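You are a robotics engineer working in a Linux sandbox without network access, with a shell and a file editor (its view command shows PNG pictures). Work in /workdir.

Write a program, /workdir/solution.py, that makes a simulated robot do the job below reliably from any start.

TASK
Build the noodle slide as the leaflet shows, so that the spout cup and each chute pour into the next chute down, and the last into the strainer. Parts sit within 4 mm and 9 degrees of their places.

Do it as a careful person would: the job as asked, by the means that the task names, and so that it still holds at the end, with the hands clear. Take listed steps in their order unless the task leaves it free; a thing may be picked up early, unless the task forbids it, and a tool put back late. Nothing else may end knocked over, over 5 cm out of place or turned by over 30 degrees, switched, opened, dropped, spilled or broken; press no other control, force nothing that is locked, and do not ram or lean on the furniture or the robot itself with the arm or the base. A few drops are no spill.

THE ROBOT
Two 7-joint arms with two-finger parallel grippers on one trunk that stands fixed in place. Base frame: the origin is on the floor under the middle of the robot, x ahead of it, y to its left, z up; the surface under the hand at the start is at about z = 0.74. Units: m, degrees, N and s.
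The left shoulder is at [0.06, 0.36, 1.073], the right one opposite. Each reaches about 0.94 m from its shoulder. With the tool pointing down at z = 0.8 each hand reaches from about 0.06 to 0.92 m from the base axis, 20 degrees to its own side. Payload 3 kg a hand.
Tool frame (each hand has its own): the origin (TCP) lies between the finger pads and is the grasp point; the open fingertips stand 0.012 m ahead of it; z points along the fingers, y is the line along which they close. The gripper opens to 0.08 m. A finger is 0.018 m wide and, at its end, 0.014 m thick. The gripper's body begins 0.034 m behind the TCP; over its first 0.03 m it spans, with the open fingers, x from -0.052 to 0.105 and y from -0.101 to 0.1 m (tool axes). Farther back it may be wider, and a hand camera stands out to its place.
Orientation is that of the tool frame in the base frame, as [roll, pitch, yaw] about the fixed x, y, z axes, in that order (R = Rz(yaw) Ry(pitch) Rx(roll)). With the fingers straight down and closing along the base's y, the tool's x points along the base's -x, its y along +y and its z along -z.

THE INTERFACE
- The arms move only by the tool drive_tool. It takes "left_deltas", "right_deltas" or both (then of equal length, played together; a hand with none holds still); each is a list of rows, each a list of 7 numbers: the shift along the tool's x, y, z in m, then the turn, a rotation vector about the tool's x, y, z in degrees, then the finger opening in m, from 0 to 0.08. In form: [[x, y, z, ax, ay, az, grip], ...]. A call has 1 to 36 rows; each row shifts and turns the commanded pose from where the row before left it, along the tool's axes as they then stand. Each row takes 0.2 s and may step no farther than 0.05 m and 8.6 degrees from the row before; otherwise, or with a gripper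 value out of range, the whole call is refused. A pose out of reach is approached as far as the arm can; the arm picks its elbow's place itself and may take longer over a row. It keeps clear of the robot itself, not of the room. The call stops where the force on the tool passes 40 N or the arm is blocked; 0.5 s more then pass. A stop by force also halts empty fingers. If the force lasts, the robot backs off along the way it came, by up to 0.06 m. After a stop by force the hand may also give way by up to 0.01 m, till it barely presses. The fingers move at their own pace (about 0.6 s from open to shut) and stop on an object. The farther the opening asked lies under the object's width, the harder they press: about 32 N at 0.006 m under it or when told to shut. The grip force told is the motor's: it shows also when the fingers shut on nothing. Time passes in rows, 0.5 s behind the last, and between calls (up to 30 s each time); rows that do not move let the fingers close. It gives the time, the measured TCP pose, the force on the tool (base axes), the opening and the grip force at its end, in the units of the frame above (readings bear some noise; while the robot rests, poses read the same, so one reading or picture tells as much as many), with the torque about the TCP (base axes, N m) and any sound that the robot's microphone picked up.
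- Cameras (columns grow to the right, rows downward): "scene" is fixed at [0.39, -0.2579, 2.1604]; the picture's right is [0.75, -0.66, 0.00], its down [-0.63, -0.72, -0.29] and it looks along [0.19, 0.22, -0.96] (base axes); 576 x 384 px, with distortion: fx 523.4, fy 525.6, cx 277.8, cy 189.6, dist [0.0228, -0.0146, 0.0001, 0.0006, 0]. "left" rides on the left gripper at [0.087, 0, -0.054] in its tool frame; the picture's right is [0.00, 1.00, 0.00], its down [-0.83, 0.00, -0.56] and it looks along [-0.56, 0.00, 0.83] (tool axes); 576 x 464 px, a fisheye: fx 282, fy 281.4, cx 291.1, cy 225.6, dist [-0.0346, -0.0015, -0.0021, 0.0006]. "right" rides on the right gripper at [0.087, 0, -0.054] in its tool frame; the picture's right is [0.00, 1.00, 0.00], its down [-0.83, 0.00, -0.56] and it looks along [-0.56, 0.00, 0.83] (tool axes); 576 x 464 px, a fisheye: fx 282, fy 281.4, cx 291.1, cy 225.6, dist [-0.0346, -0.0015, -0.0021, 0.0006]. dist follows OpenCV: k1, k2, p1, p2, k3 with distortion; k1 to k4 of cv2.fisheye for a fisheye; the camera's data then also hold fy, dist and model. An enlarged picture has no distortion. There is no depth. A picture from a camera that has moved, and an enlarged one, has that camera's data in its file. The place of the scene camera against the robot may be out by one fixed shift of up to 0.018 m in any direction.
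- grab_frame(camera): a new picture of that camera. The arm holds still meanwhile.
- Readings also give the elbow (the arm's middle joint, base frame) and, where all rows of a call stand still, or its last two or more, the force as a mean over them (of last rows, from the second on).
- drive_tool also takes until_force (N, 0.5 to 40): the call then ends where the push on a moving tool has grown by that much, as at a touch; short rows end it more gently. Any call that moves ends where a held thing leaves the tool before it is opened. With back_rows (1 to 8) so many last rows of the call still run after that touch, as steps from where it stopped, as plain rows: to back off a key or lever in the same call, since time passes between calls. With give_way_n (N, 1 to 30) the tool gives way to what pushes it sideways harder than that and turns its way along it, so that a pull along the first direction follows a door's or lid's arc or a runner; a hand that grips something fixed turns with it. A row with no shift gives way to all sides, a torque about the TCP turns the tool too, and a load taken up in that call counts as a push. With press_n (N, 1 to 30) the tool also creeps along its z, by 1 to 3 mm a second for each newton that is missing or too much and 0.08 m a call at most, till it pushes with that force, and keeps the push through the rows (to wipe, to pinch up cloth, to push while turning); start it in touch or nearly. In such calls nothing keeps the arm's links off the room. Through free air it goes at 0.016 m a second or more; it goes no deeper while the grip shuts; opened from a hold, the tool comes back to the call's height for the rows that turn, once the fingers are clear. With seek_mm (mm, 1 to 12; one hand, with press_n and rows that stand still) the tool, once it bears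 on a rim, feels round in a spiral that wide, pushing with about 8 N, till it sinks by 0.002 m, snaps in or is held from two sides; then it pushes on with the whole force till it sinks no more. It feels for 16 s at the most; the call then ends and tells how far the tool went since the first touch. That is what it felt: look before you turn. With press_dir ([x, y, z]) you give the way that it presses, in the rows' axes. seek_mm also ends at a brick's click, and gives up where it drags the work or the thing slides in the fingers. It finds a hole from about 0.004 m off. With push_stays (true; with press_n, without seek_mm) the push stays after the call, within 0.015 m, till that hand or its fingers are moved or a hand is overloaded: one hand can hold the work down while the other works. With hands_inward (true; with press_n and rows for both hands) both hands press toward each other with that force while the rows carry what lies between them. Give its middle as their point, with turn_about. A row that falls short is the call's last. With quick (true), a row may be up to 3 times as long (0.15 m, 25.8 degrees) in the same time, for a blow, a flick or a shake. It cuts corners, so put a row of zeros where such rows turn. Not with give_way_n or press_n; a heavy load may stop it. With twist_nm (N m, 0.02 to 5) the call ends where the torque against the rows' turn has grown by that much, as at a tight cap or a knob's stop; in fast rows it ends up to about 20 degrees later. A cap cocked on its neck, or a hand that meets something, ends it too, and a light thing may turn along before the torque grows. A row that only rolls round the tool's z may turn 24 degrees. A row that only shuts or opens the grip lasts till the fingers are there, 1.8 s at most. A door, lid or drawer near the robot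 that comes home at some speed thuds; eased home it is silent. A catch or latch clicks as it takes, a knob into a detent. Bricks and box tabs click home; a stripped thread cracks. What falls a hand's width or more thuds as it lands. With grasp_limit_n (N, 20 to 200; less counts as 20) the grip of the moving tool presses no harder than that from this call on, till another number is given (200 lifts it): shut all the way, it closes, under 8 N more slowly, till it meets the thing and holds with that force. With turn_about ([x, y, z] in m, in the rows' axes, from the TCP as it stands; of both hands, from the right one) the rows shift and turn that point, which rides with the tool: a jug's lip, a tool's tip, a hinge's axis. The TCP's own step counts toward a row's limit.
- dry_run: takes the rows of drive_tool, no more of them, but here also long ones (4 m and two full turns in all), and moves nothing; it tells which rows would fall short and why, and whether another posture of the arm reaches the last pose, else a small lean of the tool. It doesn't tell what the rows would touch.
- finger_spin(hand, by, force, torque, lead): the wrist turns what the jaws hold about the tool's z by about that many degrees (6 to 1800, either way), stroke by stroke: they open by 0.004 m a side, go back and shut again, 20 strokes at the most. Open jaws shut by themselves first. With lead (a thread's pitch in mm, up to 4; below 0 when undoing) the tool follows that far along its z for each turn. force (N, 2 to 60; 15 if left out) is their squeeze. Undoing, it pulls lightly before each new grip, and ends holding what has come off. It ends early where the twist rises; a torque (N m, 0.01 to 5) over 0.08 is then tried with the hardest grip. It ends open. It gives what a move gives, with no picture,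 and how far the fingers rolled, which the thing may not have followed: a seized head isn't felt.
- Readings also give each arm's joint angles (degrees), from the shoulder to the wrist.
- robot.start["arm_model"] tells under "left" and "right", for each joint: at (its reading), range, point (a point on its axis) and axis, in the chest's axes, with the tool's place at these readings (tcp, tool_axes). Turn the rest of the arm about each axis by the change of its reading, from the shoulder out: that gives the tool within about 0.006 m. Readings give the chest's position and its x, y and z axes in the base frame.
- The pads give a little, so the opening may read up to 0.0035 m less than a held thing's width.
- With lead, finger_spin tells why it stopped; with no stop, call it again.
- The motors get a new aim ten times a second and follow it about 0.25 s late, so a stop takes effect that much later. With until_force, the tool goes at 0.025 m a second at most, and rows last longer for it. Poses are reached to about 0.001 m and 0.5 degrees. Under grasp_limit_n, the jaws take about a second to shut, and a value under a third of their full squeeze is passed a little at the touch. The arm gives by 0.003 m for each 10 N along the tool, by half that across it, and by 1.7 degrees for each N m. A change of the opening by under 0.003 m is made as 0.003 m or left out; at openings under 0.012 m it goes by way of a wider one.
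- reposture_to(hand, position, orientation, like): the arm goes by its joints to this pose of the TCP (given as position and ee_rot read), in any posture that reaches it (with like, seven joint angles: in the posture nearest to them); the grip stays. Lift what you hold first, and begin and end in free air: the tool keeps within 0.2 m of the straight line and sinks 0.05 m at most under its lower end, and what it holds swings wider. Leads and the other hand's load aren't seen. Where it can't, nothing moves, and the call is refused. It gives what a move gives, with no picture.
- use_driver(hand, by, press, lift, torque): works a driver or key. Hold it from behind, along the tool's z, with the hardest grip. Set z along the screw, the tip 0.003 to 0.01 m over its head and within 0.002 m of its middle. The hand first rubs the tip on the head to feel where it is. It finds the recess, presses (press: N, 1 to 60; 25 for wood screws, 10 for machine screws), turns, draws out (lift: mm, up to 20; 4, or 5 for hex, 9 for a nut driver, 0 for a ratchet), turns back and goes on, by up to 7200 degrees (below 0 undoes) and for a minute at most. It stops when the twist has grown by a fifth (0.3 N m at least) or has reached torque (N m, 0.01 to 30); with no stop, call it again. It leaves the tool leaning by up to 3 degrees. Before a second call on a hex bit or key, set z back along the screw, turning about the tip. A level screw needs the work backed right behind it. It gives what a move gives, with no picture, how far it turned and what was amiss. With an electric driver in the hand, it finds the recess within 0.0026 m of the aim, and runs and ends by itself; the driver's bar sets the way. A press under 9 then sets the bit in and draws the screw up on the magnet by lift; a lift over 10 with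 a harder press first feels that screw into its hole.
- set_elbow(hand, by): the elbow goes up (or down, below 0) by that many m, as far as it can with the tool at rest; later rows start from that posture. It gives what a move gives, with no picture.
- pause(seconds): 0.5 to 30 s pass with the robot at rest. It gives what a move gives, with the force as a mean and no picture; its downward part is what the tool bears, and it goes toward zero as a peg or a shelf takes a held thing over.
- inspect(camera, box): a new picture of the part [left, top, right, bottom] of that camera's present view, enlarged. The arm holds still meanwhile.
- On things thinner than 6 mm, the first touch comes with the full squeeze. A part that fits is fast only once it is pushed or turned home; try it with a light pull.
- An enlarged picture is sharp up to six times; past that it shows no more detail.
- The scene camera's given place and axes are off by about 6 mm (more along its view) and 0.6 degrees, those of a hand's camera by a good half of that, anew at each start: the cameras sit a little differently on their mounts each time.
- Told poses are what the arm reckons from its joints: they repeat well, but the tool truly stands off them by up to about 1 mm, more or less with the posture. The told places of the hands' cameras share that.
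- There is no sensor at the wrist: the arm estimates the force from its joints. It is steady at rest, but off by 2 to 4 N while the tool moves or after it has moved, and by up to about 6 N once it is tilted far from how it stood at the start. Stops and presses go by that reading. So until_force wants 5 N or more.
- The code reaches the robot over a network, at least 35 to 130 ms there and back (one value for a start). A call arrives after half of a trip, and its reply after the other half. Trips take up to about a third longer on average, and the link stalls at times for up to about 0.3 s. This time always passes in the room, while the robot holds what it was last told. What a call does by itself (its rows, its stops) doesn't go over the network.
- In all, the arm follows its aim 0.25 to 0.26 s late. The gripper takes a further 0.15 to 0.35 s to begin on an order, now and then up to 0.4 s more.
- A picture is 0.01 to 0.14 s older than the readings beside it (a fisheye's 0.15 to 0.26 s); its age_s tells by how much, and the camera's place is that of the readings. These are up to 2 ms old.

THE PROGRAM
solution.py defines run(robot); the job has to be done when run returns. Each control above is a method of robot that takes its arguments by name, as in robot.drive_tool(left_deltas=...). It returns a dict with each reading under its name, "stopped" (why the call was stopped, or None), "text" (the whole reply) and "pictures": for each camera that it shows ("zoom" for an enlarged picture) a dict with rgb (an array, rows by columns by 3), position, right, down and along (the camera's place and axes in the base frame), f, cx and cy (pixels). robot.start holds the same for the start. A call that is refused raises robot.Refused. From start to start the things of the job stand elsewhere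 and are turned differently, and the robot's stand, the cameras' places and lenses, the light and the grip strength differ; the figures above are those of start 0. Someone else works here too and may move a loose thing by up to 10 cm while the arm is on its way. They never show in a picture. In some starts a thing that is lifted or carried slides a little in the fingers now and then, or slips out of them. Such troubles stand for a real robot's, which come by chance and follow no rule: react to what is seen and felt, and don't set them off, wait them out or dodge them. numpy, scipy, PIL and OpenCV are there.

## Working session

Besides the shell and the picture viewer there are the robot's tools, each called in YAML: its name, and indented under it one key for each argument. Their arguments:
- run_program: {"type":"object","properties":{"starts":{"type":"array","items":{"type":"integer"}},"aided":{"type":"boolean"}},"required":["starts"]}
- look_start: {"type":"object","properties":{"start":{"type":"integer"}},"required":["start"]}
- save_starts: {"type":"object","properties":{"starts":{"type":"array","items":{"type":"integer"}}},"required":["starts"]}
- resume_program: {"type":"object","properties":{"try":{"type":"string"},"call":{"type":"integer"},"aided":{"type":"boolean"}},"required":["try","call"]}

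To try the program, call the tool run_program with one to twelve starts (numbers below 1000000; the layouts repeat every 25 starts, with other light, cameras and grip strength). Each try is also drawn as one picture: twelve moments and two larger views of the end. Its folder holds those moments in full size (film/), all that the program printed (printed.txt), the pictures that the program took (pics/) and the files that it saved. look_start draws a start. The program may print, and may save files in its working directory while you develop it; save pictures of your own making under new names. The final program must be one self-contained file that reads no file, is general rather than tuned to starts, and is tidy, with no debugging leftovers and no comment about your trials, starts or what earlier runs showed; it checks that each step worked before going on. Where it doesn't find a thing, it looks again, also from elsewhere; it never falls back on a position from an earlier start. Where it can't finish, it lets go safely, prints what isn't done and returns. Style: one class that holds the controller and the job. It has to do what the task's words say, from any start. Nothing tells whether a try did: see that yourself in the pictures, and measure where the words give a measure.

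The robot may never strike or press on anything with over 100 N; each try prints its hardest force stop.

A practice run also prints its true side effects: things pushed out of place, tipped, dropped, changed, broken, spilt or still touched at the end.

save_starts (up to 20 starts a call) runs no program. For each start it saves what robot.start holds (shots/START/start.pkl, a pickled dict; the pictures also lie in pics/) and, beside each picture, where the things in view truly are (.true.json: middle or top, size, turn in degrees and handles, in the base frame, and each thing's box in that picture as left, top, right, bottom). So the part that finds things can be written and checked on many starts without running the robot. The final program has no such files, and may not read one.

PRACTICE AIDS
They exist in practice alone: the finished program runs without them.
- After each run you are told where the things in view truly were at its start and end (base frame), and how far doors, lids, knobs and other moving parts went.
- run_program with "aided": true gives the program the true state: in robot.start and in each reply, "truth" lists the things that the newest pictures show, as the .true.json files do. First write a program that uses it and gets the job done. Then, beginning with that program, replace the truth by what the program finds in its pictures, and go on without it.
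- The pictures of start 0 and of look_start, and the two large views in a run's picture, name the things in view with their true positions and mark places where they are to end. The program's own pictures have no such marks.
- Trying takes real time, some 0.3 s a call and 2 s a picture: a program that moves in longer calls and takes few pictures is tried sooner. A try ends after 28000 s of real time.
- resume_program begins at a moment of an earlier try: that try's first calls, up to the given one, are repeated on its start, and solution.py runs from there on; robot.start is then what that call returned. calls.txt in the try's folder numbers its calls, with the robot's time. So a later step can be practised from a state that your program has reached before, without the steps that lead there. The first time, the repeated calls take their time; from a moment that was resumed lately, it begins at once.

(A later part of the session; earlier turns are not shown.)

View /workdir/runs/071_start4012/film.png

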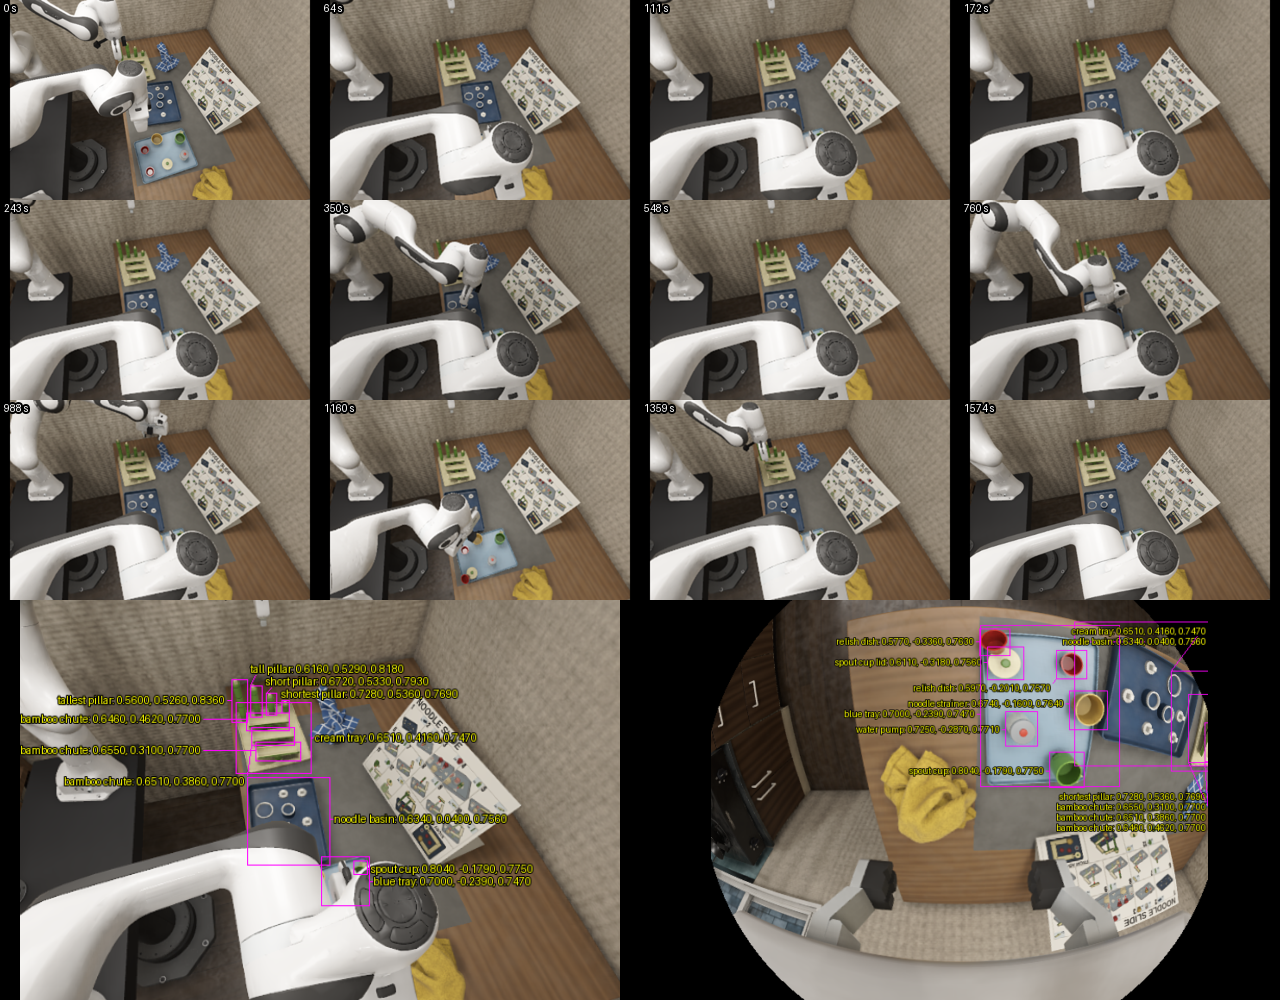

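View /workdir/runs/071_start4014/film.png

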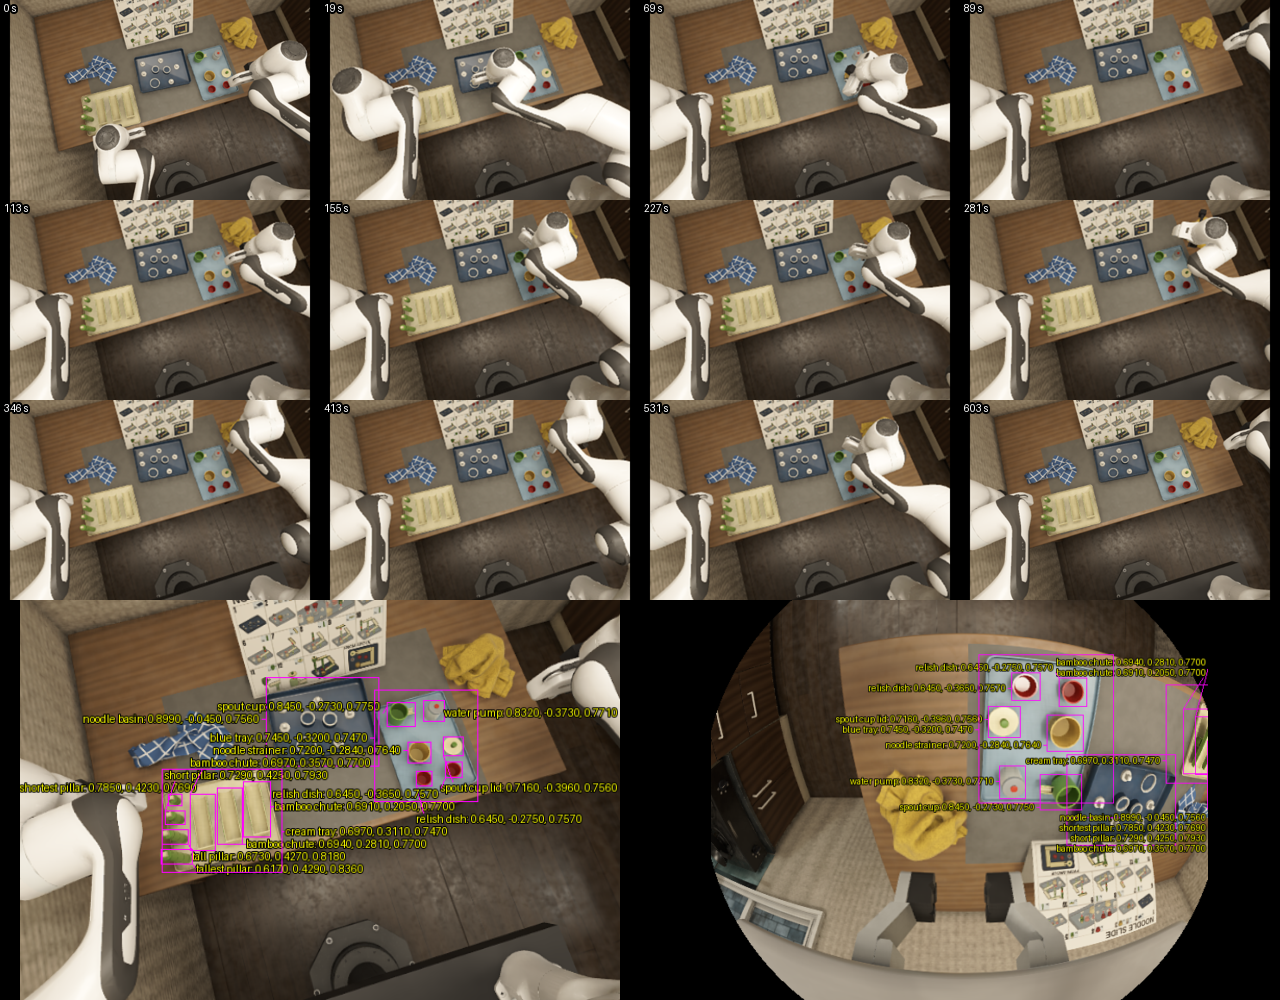

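```bash
cd /workdir; sed -n 20,60p runs/071_start4012/calls.txt | tr '\n' ';'; echo; ls runs/071_start4012/pics | grep png | head -30 | tr '\n' ' '; echo; sed -n 20,45p runs/071_start4014/calls.txt | tr '\n' ';'; echo; ls runs/071_start4014/pics | grep png | head -22 | tr '\n' ' '; cat res_tail.py; cat dev_tail.py; cat t5.py
```

```text
20 63.9 s drive_tool;21 67.7 s drive_tool;22 68.7 s set_elbow;23 68.7 s grab_frame;24 71.8 s drive_tool;25 73.2 s drive_tool;26 78.7 s drive_tool;27 80.5 s drive_tool;28 83.1 s drive_tool;29 83.2 s grab_frame;30 87.0 s drive_tool;31 87.0 s grab_frame;32 90.9 s drive_tool;33 90.9 s grab_frame;34 97.5 s drive_tool;35 97.5 s grab_frame;36 101.0 s drive_tool;37 102.8 s drive_tool;38 103.8 s drive_tool;39 105.1 s drive_tool;40 107.3 s drive_tool;41 111.1 s drive_tool;42 115.3 s drive_tool;43 115.3 s grab_frame;44 119.5 s drive_tool;45 122.3 s drive_tool;46 122.4 s grab_frame;47 129.9 s drive_tool;48 130.7 s set_elbow;49 130.8 s grab_frame;50 136.1 s drive_tool;51 136.2 s grab_frame;52 141.0 s drive_tool;53 141.1 s grab_frame;54 143.8 s drive_tool;55 147.5 s drive_tool;56 147.6 s grab_frame;57 153.2 s drive_tool;58 153.3 s grab_frame;59 158.3 s drive_tool;60 162.7 s drive_tool;
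000_left.png 000_right.png 000_scene.png 005_right.png 007_right.png 010_right.png 013_right.png 017_left.png 019_left.png 022_left.png 024_left.png 029_right.png 037_right.png 040_right.png 042_right.png 045_right.png 055_left.png 059_right.png 063_right.png 065_right.png 068_right.png 071_left.png 074_left.png 078_right.png 080_right.png 084_left.png 088_right.png 090_right.png 093_right.png 095_right.png 
20 61.3 s drive_tool;21 64.8 s drive_tool;22 66.0 s set_elbow;23 66.0 s grab_frame;24 69.3 s drive_tool;25 69.3 s grab_frame;26 75.4 s drive_tool;27 75.5 s grab_frame;28 81.9 s drive_tool;29 82.0 s grab_frame;30 85.4 s drive_tool;31 85.5 s grab_frame;32 89.1 s drive_tool;33 92.5 s drive_tool;34 92.5 s grab_frame;35 101.0 s drive_tool;36 106.8 s drive_tool;37 106.9 s grab_frame;38 112.9 s drive_tool;39 113.0 s grab_frame;40 124.0 s drive_tool;41 124.0 s grab_frame;42 128.9 s drive_tool;43 128.9 s grab_frame;44 138.4 s drive_tool;45 138.5 s grab_frame;
000_left.png 000_right.png 000_scene.png 005_right.png 007_right.png 010_right.png 013_right.png 017_left.png 019_left.png 022_left.png 024_left.png 029_right.png 032_right.png 035_right.png 038_right.png 040_right.png 044_left.png 049_right.png 052_right.png 055_right.png 057_right.png 060_right.png 
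import base64
def run(robot):
    j=NoodleSlide.__new__(NoodleSlide); _D.job=j
    vars(j).update(_pk.loads(base64.b64decode(b'gASVDBMAAAAAAAB9lCiMCHNob3VsZGVylH2UKIwFcmlnaHSUjBZudW1weS5fY29yZS5tdWx0aWFycmF5lIwMX3JlY29uc3RydWN0lJOUjAVudW1weZSMB25kYXJyYXmUk5RLAIWUQwFilIeUUpQoSwFLA4WUaAeMBWR0eXBllJOUjAJmOJSJiIeUUpQoSwOMATyUTk5OSv////9K/////0sAdJRiiUMY+zpwzojSrj8K16NwPQrXv+0NvjCZKvE/lHSUYowEbGVmdJRoBmgJSwCFlGgLh5RSlChLAUsDhZRoE4lDGPs6cM6I0q4/CtejcD0K1z/tDb4wmSrxP5R0lGJ1jAVtb3VudJR9lChoA2gGaAlLAIWUaAuHlFKUKEsBSwRLBIaUaBOJQ4BG2UFnc61jP9lH+RazUeq/3+fu2Zkz4r9wKklzlnS2P/fubV35/+8/wfj+3npoWT/ZzRXalTlgP7IzImCsplO/h9hmtV15SL/vjewNoDPivzKt0nG1Ueo/uswmENZuqr8AAAAAAAAAAAAAAAAAAAAAAAAAAAAAAAAAAAAAAADwP5R0lGJoGGgGaAlLAIWUaAuHlFKUKEsBSwRLBIaUaBOJQ4BD0/Xkg8tpP+Rvwb1/geq/QV8XL6/t4b+d6qUD6Zi1P+k5fH7t/+8/k5nCSXg0UT9klKe5PqlwP7Oz1tQmm2+/MR05IwrIZr+TfDOtv+3hv0ZD11h3geo/BWK7KaBXq78AAAAAAAAAAAAAAAAAAAAAAAAAAAAAAAAAAAAAAADwP5R0lGJ1jAdvcGVuaW5nlH2UKGgDRz+wAAAAAAAAaBhHP7R64UeuFHt1jAV3aGl0ZZR9lChoA2gGaAlLAIWUaAuHlFKUKEsBSwOFlGgTiUMYw7b0Ia6nFUDLQ05qVZMVQAqqw15BlhVAlHSUYmgYaAZoCUsAhZRoC4eUUpQoSwFLA4WUaBOJQxjlYVCPvfUUQGI+oMESyxRAT+ypkKOEFECUdJRidYwGdGhpbmdzlF2UKIwFdHlwZXOUjA9TaW1wbGVOYW1lc3BhY2WUk5QpUpR9lCiMBG5hbWWUjAViYXNpbpSMBHBvc2WUaAZoCUsAhZRoC4eUUpQoSwFLBEsEhpRoE4lDgMBZSCKG2IE/bCdgYbD/778AAAAAAAAAAIgrdEyU7uM/bCdgYbD/7z/AWUgihtiBPwAAAAAAAAAAoNKc+Cwvsb8AAAAAAAAAAAAAAAAAAAAA////////7z+uR+F6FK7nPwAAAAAAAAAAAAAAAAAAAAAAAAAAAAAAAAAAAAAAAPA/lHSUYowEc2VhdJROjAlsYXN0X3NlZW6UaAZoCUsAhZRoC4eUUpQoSwFLBEsEhpRoE4lDgAojz08w78u/lkO/2Ik6778AAAAAAAAAAD4/nw1SieY/lkO/2Ik67z8KI89PMO/LvwAAAAAAAAAADyqti1kVsL8AAAAAAAAAAAAAAAAAAAAAAAAAAAAA8D+uR+F6FK7nPwAAAAAAAAAAAAAAAAAAAAAAAAAAAAAAAAAAAAAAAPA/lHSUYowGYWxhcm1zlEsAjAZzaGlmdHOUSwB1YmhBKVKUfZQoaESMCWJsdWUgdHJheZRoRmgGaAlLAIWUaAuHlFKUKEsBSwRLBIaUaBOJQ4CISaDajf7vP9wdpXeyC5O/EN36B7m5Zb/Ph4sYy3znP+5PPLY/C5M/UbU31JT+7z8MrE+OjeNFvww4rLYQtti/BuQnsNDSZT+Ks/M+00REP33JOij4/+8/8v5xmhS05z8AAAAAAAAAAAAAAAAAAAAAAAAAAAAAAAAAAAAAAADwP5R0lGJoTU5oTk5oVUsAaFZLAHViaEEpUpR9lChoRIwKY3JlYW0gdHJheZRoRmgGaAlLAIWUaAuHlFKUKEsBSwRLBIaUaBOJQ4CSdQSf3f/vv+t1Dh2li3Y/rG3iEh/ZWb9ltmQOma7mP4Ra7OdTiXa/0jNIMt7/77/DsLhHDPdWv9qTrfOmk9I/wqzp5F/5Wb/Z80A2i9JWv1PselT7/+8/OYckdjyu5z8AAAAAAAAAAAAAAAAAAAAAAAAAAAAAAAAAAAAAAADwP5R0lGJoTU5oTk5oVUsAaFZLAHViaEEpUpR9lChoRIwHbGVhZmxldJRoRmgGaAlLAIWUaAuHlFKUKEsBSwRLBIaUaBOJQ4BK7GXukrbvP09ErUdtGcE/YQg3MfnBMD9n0OBxJGLxP0v93XVtGcG/fhNE/ZK27z8mk3plfw8SP40ua9EMn8e/9IEsQ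xwBML/V5me7a9oavx6vLO3//+8/ywxObcaf5z8AAAAAAAAAAAAAAAAAAAAAAAAAAAAAAAAAAAAAAADwP5R0lGJoTU5oTk5oVUsAaFZLAHViaEEpUpR9lChoRIwOdGFsbGVzdCBwaWxsYXKUaEZoBmgJSwCFlGgLh5RSlChLAUsESwSGlGgTiUOA3/8dePf97z8chnOXw8+WP+y8aNldCzS/Cwtrc2D64z8X8F43ys+WvygsAHT3/e8/al9gafIuNb/BQir/f/bZPzH4akpJkTM/G3NBmumfNT8Lx9fK///vPwIrhxbZzuc/AAAAAAAAAAAAAAAAAAAAAAAAAAAAAAAAAAAAAAAA8D+UdJRiaE1OaE5OaFVLAGhWSwB1YmhBKVKUfZQoaESMBWNodXRllGhGaAZoCUsAhZRoC4eUUpQoSwFLBEsEhpRoE4lDgPlUrtrt/+8/aRjq2WP9cL9P1rGLaLk0P3Bp8ZtiqeY/YSED+X/9cD9BmtHX7f/vP+2tNjIitzW/qlvyBAqx0D/iYt2/TaI0v5dQ86MXzTU/Ciyvx///7z8CK4cW2c7nPwAAAAAAAAAAAAAAAAAAAAAAAAAAAAAAAAAAAAAAAPA/lHSUYmhNTmhOTmhVSwBoVksAdWJoQSlSlH2UKGhEaH1oRmgGaAlLAIWUaAuHlFKUKEsBSwRLBIaUaBOJQ4DUcPn1/P/vPxtwK72h5Fs/P9sMORAZtb7/CHJICrDmP+7HHqOh5Fu/EaqW9Pz/7z+AvfywxtYSP2YMBLIhsMc/W0jMW4gmtz6Xdy0foNYSvwv8nP7//+8/AiuHFtnO5z8AAAAAAAAAAAAAAAAAAAAAAAAAAAAAAAAAAAAAAADwP5R0lGJoTU5oTk5oVUsAaFZLAHViaEEpUpR9lChoRGh9aEZoBmgJSwCFlGgLh5RSlChLAUsESwSGlGgTiUOA30I526j/7z8OhHeljKqCv8pnC8pO8ye/EKpLSLOl5j9jEnt7gaqCP/HX/q2o/+8/H+OFtUGOPb/eONydGpLVPzTz/8P5fCg/V7MwRQByPT8j43DA///vPwIrhxbZzuc/AAAAAAAAAAAAAAAAAAAAAAAAAAAAAAAAAAAAAAAA8D+UdJRiaE1OaE5OaFVLAGhWSwB1YmhBKVKUfZQoaESMC3RhbGwgcGlsbGFylGhGaAZoCUsAhZRoC4eUUpQoSwFLBEsEhpRoE4lDgELzpebc9O8/s9kVFjawqj9sLtR2W6MzP2g3W9rKweU/7V1TtzSwqr/RTHj63PTvPw50SN2+rSK/ayNycxP32T/Pj08DJhk0v6JVpQIjmyA/0u9x4v//7z8CK4cW2c7nPwAAAAAAAAAAAAAAAAAAAAAAAAAAAAAAAAAAAAAAAPA/lHSUYmhNTmhOTmhVSwBoVksAdWJoQSlSlH2UKGhEjAlzcG91dCBjdXCUaEZoBmgJSwCFlGgLh5RSlChLAUsESwSGlGgTiUOAtCIjrWxcwD9+3amhzbzvvzUZrtWCxTE/uRDRS5Hb7T99loSjzbzvP7XXsgBsXMA/fpp7OotaM7+tYNOY5jLXv/H58uBh7DA/koq6PXwZND+luNnU///vP65H4XoUruc/AAAAAAAAAAAAAAAAAAAAAAAAAAAAAAAAAAAAAAAA8D+UdJRiaE1OaE5OaFVLAGhWSwB1YmhBKVKUfZQoaESMDHNob3J0IHBpbGxhcpRoRmgGaAlLAIWUaAuHlFKUKEsBSwRLBIaUaBOJQ4BslHrmT/nvPwZChwYvr6Q/ovKRgNHpKD/KqGc9XY3nPxom2UAur6S/XfmX7E/57z/A9TZTeywgv1UGdwWr+9k/9PbeFeKLKb9QPoBA404ePw3wNvL//+8/AiuHFtnO5z8AAAAAAAAAAAAAAAAAAAAAAAAAAAAAAAAAAAAAAADwP5R0lGJoTU5oTk5oVUsAaFZLAHViaEEpUpR9lChoRIwIc3RyYWluZXKUaEZoBmgJSwCFlGgLh5RSlChLAUsESwSGlGgTiUOA6MG2o0/t7z+b9LvtRkixv0rsoKhpQCm/lJNS55pd6D+hLjV1RkixP7yJxqhP7e8/KyyDAEd7I79y5m1lmhbXv2Au5g5agio/F6xGNX67IT8ETRvw///vPwIrhxbZzuc/AAAAAAAAAAAAAAAAAAAAAAAAAAAAAAAAAAAAAAAA8D+UdJRiaE1OaE5OaFVLAGhWSwB1YmhBKVKUfZQoaESMBHB1bXCUaEZoBmgJSwCFlGgLh5RSlChLAUsESwSGlGgTiUOAyzTd2Erh7j94MsUqnMjQP/xqizLcHSe/UAviFHAR7j+rO7ofnMjQv4QPQuFK4e4/J0CjlYTYFD83T1d2HHrcv/bwI8x6Cik/02X7wZf3/77y7/P1///vP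65H4XoUruc/AAAAAAAAAAAAAAAAAAAAAAAAAAAAAAAAAAAAAAAA8D+UdJRiaE1OaE5OaFVLAGhWSwB1YmhBKVKUfZQoaESMA2xpZJRoRmgGaAlLAIWUaAuHlFKUKEsBSwRLBIaUaBOJQ4BtOpjxmvfvP55f7gNJLKc/0dpQ1FnlEr9xfGdYuFznPy0DSqtILKe/ECMP7pr37z97MkSE/TMiP56RjTSAPty/OuTvtjaGFD+jxe4Rv8EhvwyJbfn//+8/AiuHFtnO5z8AAAAAAAAAAAAAAAAAAAAAAAAAAAAAAAAAAAAAAADwP5R0lGJoTU5oTk5oVUsAaFZLAHViaEEpUpR9lChoRIwEZGlzaJRoRmgGaAlLAIWUaAuHlFKUKEsBSwRLBIaUaBOJQ4CTpgg9DMfvP5Sg7xFYIr6/z3itt3UpDD+dO8qB9qrkP4xZiR1YIr4/gqv1PAzH7z9xKKsUmlYKv5jP2bI2s9O/ajWwBKjdCL+GUpXjXHgNP7tMjP7//+8/AiuHFtnO5z8AAAAAAAAAAAAAAAAAAAAAAAAAAAAAAAAAAAAAAADwP5R0lGJoTU5oTk5oVUsAaFZLAHViaEEpUpR9lChoRGjMaEZoBmgJSwCFlGgLh5RSlChLAUsESwSGlGgTiUOAsTHN84ac7z8tKxgs9uLDv/l5pXTuCQG/bjOGj+ln4z/4OoIl9uLDP+nDhvKGnO8//sIQLL51Fb+SkfE2aaLcv0v2Lg4GgAc/O54d4TDgEz8f5Or9///vPwIrhxbZzuc/AAAAAAAAAAAAAAAAAAAAAAAAAAAAAAAAAAAAAAAA8D+UdJRiaE1OaE5OaFVLAGhWSwB1YmhBKVKUfZQoaESMD3Nob3J0ZXN0IHBpbGxhcpRoRmgGaAlLAIWUaAuHlFKUKEsBSwRLBIaUaBOJQ4CHrqQK+tfvP6cMNItPRrk/8bxV7rAhAz+Ktdy0jljpPyxEg4BPRrm/icEBCvrX7z9FtBe1AfQQv0uVsLsc+9k/rs8skLtiBr8yPAmnD9oPPwkWhf7//+8/AiuHFtnO5z8AAAAAAAAAAAAAAAAAAAAAAAAAAAAAAAAAAAAAAADwP5R0lGJoTU5oTk5oVUsAaFZLAHViZWhFaEJoa2hpjAV0cmF5c5RdlChoV2hgZYwFcGFydHOUXZQoaHJoe2iEaIxolGidaKZor2i4aMFoymjTaNtljARoZWxklE6MCWhlbW1lZF9pbpRdlIwOc2xpZGVfaW5fZG91YnSUiYwIc2V0YmFja3OUSwGMBmNoYW5jZZSMFG51bXB5LnJhbmRvbS5fcGlja2xllIwQX19nZW5lcmF0b3JfY3RvcpSTlGjujBRfX2JpdF9nZW5lcmF0b3JfY3RvcpSTlIwTbnVtcHkucmFuZG9tLl9wY2c2NJSMBVBDRzY0lJOUhZRSlH2UKIwNYml0X2dlbmVyYXRvcpSMBVBDRzY0lIwFc3RhdGWUfZQoaPuKEKOCsNGI2IdhGU++MZ1MoWOMA2luY5SKEKlzeES8M4FYghr3OtvajUF1jApoYXNfdWludDMylEsAjAh1aW50ZWdlcpRLAHWMGm51bXB5LnJhbmRvbS5iaXRfZ2VuZXJhdG9ylIwbX19weXhfdW5waWNrbGVfU2VlZFNlcXVlbmNllJOUagABAACMDFNlZWRTZXF1ZW5jZZSTlEoiouoDToeUUpQoSwBLAGgGaAlLAIWUaAuHlFKUKEsBSwSFlGgQjAJ1NJSJiIeUUpQoSwNoFE5OTkr/////Sv////9LAHSUYolDEAfrQP42OjZPnQCyTqd6msiUdJRiSwQpdJRihpRihZRSlHUu')))
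    j.robot=_Rob(robot); j.reading=robot.start
    try: print(j.persist(j.draw_basin_near,6)); j.persist(j.withdraw,4)
    except Exception as e: _L(_tb.format_exc()); print('CRASH',repr(e))


# ======================= DEV ONLY
import pickle as _pk, time as _t, traceback as _tb, functools as _ft
np.set_printoptions(precision=1, suppress=True, linewidth=220)
_NAMES={'noodle basin':'basin','bamboo chute':'chute','spout cup lid':'lid','water pump':'pump','noodle strainer':'strainer','relish dish':'dish','noodle slide leaflet':'leaflet'}
_D=Record(truth=[],log=open('log.txt','w'),pics=[],job=None,calls=0,clock=0,depth=0)
_T0=_t.time()
def _L(*a):
    print('%4d %6.1f %5.0f'%(_D.calls,_D.clock,_t.time()-_T0),' '*_D.depth,*a,file=_D.log,flush=True)
def _true(name,near):
    best=None
    for x in _D.truth or []:
        if _NAMES.get(x['name'],x['name'])==name and 'centre' in x:
            yaw=x['yaw']+(90 if name in('blue tray','leaflet') else 0); o={'chute':-0.0014,'spout cup':0.0128,'leaflet':0.048}.get(name,0)
            a=upright([x['centre'][0]-o*np.cos(np.radians(yaw)),x['centre'][1]-o*np.sin(np.radians(yaw)),x['foot_top_z'][0]],yaw)
            d=length(place_of(a)-place_of(near))
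            if best is None or d<best[0]: best=(d,a,x)
    return best
def _err(name,at):
    b=_true(name,at)
    if not b: return 'no truth'
    mid=apply(at,model(name).middle*[0,0,1])[0]; e=mid-place_of(b[1]); e[2]=at[2,3]-b[1][2,3]
    return 'err %s yaw %.1f lean %.1f/%s'%(e*1000,wrap(yaw_of(at)-yaw_of(b[1]),KINDS[name].period or 90) if KINDS[name].period or name=='pump' else 0,lean_of(at),b[2].get('tilt'))
def _watch(old,out):
    j=_D.job; held=None
    if j.held:
        h=j.held.hand; at=pose(out[h+'_position']); at[:3,:3]=Rotation.from_euler('xyz',out[h+'_ee_rot'],degrees=True).as_matrix()
        t=_true(j.held.part.name,at@inverse(j.held.grip.tool))
        if t and t[0]<0.08:
            held=t[2]; rel=apply(inverse(at),held['centre'])[0]*1000
            if getattr(_D,'rel',None) is None or _D.rel[0] is not j.held: _D.rel=(j.held,rel)
            elif length(rel-_D.rel[1])>2.5: _L('!!SLID',held['name'],rel-_D.rel[1],'tilt',held.get('tilt'),'z',held['foot_top_z'][0]); _D.rel=(j.held,rel)
    for x in _D.truth:
        if x is held or 'centre' not in x: continue
        c=[y for y in old or [] if y['name']==x['name'] and 'centre' in y]
        if not c or len(c)<sum(y['name']==x['name'] for y in _D.truth): continue
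        y=min(c,key=lambda y:length(np.subtract(y['centre'],x['centre']))); d=np.subtract(x['centre'],y['centre'])*1000
        if length(d)>4 or abs(x.get('tilt',0)-y.get('tilt',0))>5: _L('!!MOVED',x['name'],d,'to',x['centre'],'yaw',y.get('yaw'),x.get('yaw'),'tilt',x.get('tilt'),'foot',x.get('foot_top_z',[0])[0],[(h,out[h+'_position']) for h in HANDS])
class _Rob:
    def __init__(s,r): s.r=r; s.start=r.start; s.Refused=r.Refused; _D.truth=r.start.get('truth')
    def __getattr__(s,n):
        def f(**k):
            out=getattr(s.r,n)(**k); _D.calls+=1; _D.clock=out.get('clock',_D.clock)
            if out.get('truth') is not None:
                _old=_D.truth; _D.truth=out['truth']
                if 'clock' in out: _watch(_old,out)
            if n=='grab_frame':
                p=dict(out['pictures'][k['camera']]); p['rgb']=cv2.imencode('.png',p['rgb'])[1]
                _D.pics.append(dict(cam=k['camera'],pic=p,truth=out.get('truth'),call=_D.calls,state=_state()))
                _L('PIC',len(_D.pics)-1,k['camera'])
            elif n=='drive_tool':
                h='left' if 'left_deltas' in k else 'right'; o={a:b for a,b in k.items() if 'deltas' not in a and a!='press_dir'}
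                extra=[l for l in out['text'].split('\n') if l.strip() and not l.startswith(('left_','right_','chest','clock'))]
                j=_D.job; at=pose(out[h+'_position']); at[:3,:3]=Rotation.from_euler('xyz',out[h+'_ee_rot'],degrees=True).as_matrix()
                dj=np.array(out[h+'_joint angles'])-posture(j.shoulder[h],at).joints
                if o or out['stopped'] or abs(dj).max()>45 or (h=='left' and j.things[2].pose is not None and out['left_elbow'][1]>j.things[2].pose[1,3]+0.19) or any('sound' in l.lower() for l in extra): _L('drive',h,len(k[h+'_deltas']),o,np.array(out[h+'_position'])*1000,'F',np.array(out[h+'_ft_force']),'w',out[h+'_gripper_width'],'N',out[h+'_finger_force'],'stop:',out['stopped'] and ('force' if 'as much as was asked' in out['stopped'] else out['stopped']),[l for l in extra if 'sound' in l.lower()], ('DJ',dj,out[h+'_joint angles']) if abs(dj).max()>45 else '',('ELBOW',out['left_elbow']) if h=='left' and j.things[2].pose is not None and out['left_elbow'][1]>j.things[2].pose[1,3]+0.19 else '')
            else: _L(n,k,out['stopped'])
            return out
        return f
def _state():
    j=_D.job
    d={k:v for k,v in vars(j).items() if k not in('robot','reading')}
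    d['reading']={k:v for k,v in j.reading.items() if k not in('pictures','text','truth','arm_model')}
    return _pk.dumps(d)
def _wrap(name,after=None):
    f=getattr(NoodleSlide,name)
    def g(self,*a,**k):
        t0=_t.process_time(); _D.depth+=1
        try: r=f(self,*a,**k)
        except Exception as e:
            _D.depth-=1; _L(name,'RAISES',repr(e)); raise
        _D.depth-=1
        _L(name,after(self,a,r) if after else '','cpu %.1f'%(_t.process_time()-t0)); return r
    setattr(NoodleSlide,name,g)
_best_fit=best_fit; _examine=examine
def _show(tag,name,expected,m): _L(' ',tag,name,'like %.2f share %.2f'%(m.likeness,m.share),'step',step_between(expected,m.pose)*[1e3,1e3,1e3,1,1,1],_err(name,m.pose))
def best_fit(name,expected,views,others,plays):
    m=_best_fit(name,expected,views,others,plays); _show('fit%d'%len(views),name,expected,m); return m
def examine(name,at,views,others):
    m=_examine(name,at,views,others)
    if len(views)==1: _show('exam',name,at,m)
    return m
def _way(s,a,w):
    return w and '%s %s final=%s effort %.1f tilt %.0f open %.0f/%.0f along %.0f'%(w.part.name,w.hand,w.final,w.effort,(180-lean_of(w.grip.tool))*np.sign(-w.grip.tool[2,0]),w.grip.opening*1000,w.grip.width*1000,w.grip.tool[0,3]*1000)
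_wrap('plan',_way)
_wrap('find',lambda s,a,r:(a[0].name,r and (np.round(place_of(a[0].pose),3).tolist(),_err(a[0].name,a[0].pose))))
_wrap('calibrate',lambda s,a,r:(len(a[0]),[place_of(m)*1e3 for m in s.mount.values()],_err('basin',s.basin.pose)))
_wrap('slide_basin',lambda s,a,r:(a[0],place_of(a[1][-1]).tolist(),yaw_of(a[1][-1]),_err('basin',s.basin.pose))); _wrap('plan_clearing',lambda s,a,r:r.part.name)
_wrap('lower',lambda s,a,r:'twist %s gap %.1f'%(r,1000*(s.held.part.pose[2,3]-a[0][2,3]))+' '+_err(s.held.part.name,a[0]))
_wrap('fetch',lambda s,a,r:'w %.1f '%(1000*s.reading[s.held.hand+'_gripper_width'])+_err(s.held.part.name,s.held.part.pose))
_wrap('deliver',lambda s,a,r:'==== open %d'%len(s.open_steps())); _wrap('look_for',lambda s,a,r:a[0].name)
_wrap('check_held',lambda s,a,r:_err(s.held.part.name,s.held.part.pose)); _wrap('check_slide'); _wrap('withdraw'); _wrap('draw_basin_near'); _wrap('survey'); _wrap('put_aside')
def _verdict():
    T=[]
    for t in [_D.job.robot.r.grab_frame(camera='scene').get('truth')]+[p['truth'] for p in _D.pics[:-4:-1]]:
        T+=[x for x in t or [] if 'centre' in x and not any(y['name']==x['name'] and length(np.subtract(y['centre'],x['centre']))<0.02 for y in T)]
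    if not T: return
    _D.truth=T; b=_true('basin',pose())[1]; out=[]
    for name,seat in STEPS:
        t=_true(name,b@seat)
        if not t: out.append(name+' unseen'); continue
        e=place_of(t[1])-place_of(b@seat); y=wrap(yaw_of(t[1])-yaw_of(b@seat),KINDS[name].period or 90) if KINDS[name].period or name=='pump' else 0
        _L('END',name,e*1000,'yaw',y,'tilt',t[2].get('tilt'))
        if length(e)>0.003 or abs(y)>6 or t[2].get('tilt',0)>4: out.append('%s %.0fmm %.0f/%s'%(name,length(e)*1000,y,t[2].get('tilt')))
    print('VERDICT',out[:3] or 'ok')
def run(robot):
    _D.job=j=NoodleSlide(_Rob(robot))
    try: j.run()
    except Exception as e: _L(_tb.format_exc()); print('CRASH',repr(e))
    _pk.dump(_D.pics,open('pics.pkl','wb'))
    _verdict()
    _L('wall %.0f'%(_t.time()-_T0),'cpu %.0f'%_t.process_time())
from vw import *
import time as _t
src=open("dev_tail.py").read()
exec(src[src.index('_NAMES='):src.index('class _Rob')].replace("open('log.txt','w')","None"))
if __name__=='__main__':
  P=load(sys.argv[1])
  for i,o in enumerate(P):
    j,v=restore(o); _D.truth=o['truth']
    if not j.held or o['cam']!=j.held.hand: continue
    h=j.held; tool=j.tool(h.hand); n=h.part.name
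    nominal=min(grips_of(n),key=lambda g:length(step_between(g.tool,h.grip.tool)*[300,300,300,1,1,1])).tool
    exp=tool@inverse(nominal)
    m=measure(n,exp,[v],[],(1.2,1.5,1.5,0.3,1.5,0.7),tool)
    b=measure('basin',j.basin.pose,[v],j.bodies([j.basin])+placed(KINDS[n].solids,m.pose),(3,3,1,.15,.15,1))
    print(i,n,'like %.2f'%m.likeness,'step',step_between(tool,m.pose@nominal)*[1e3,1e3,1e3,1,1,1],'sd',np.sqrt(np.diag(m.doubt))*[1e3,1e3,1e3,1,1,1],'\n     prior',_err(n,exp),'| meas',_err(n,m.pose),'| basin',_err('basin',b.pose))
```

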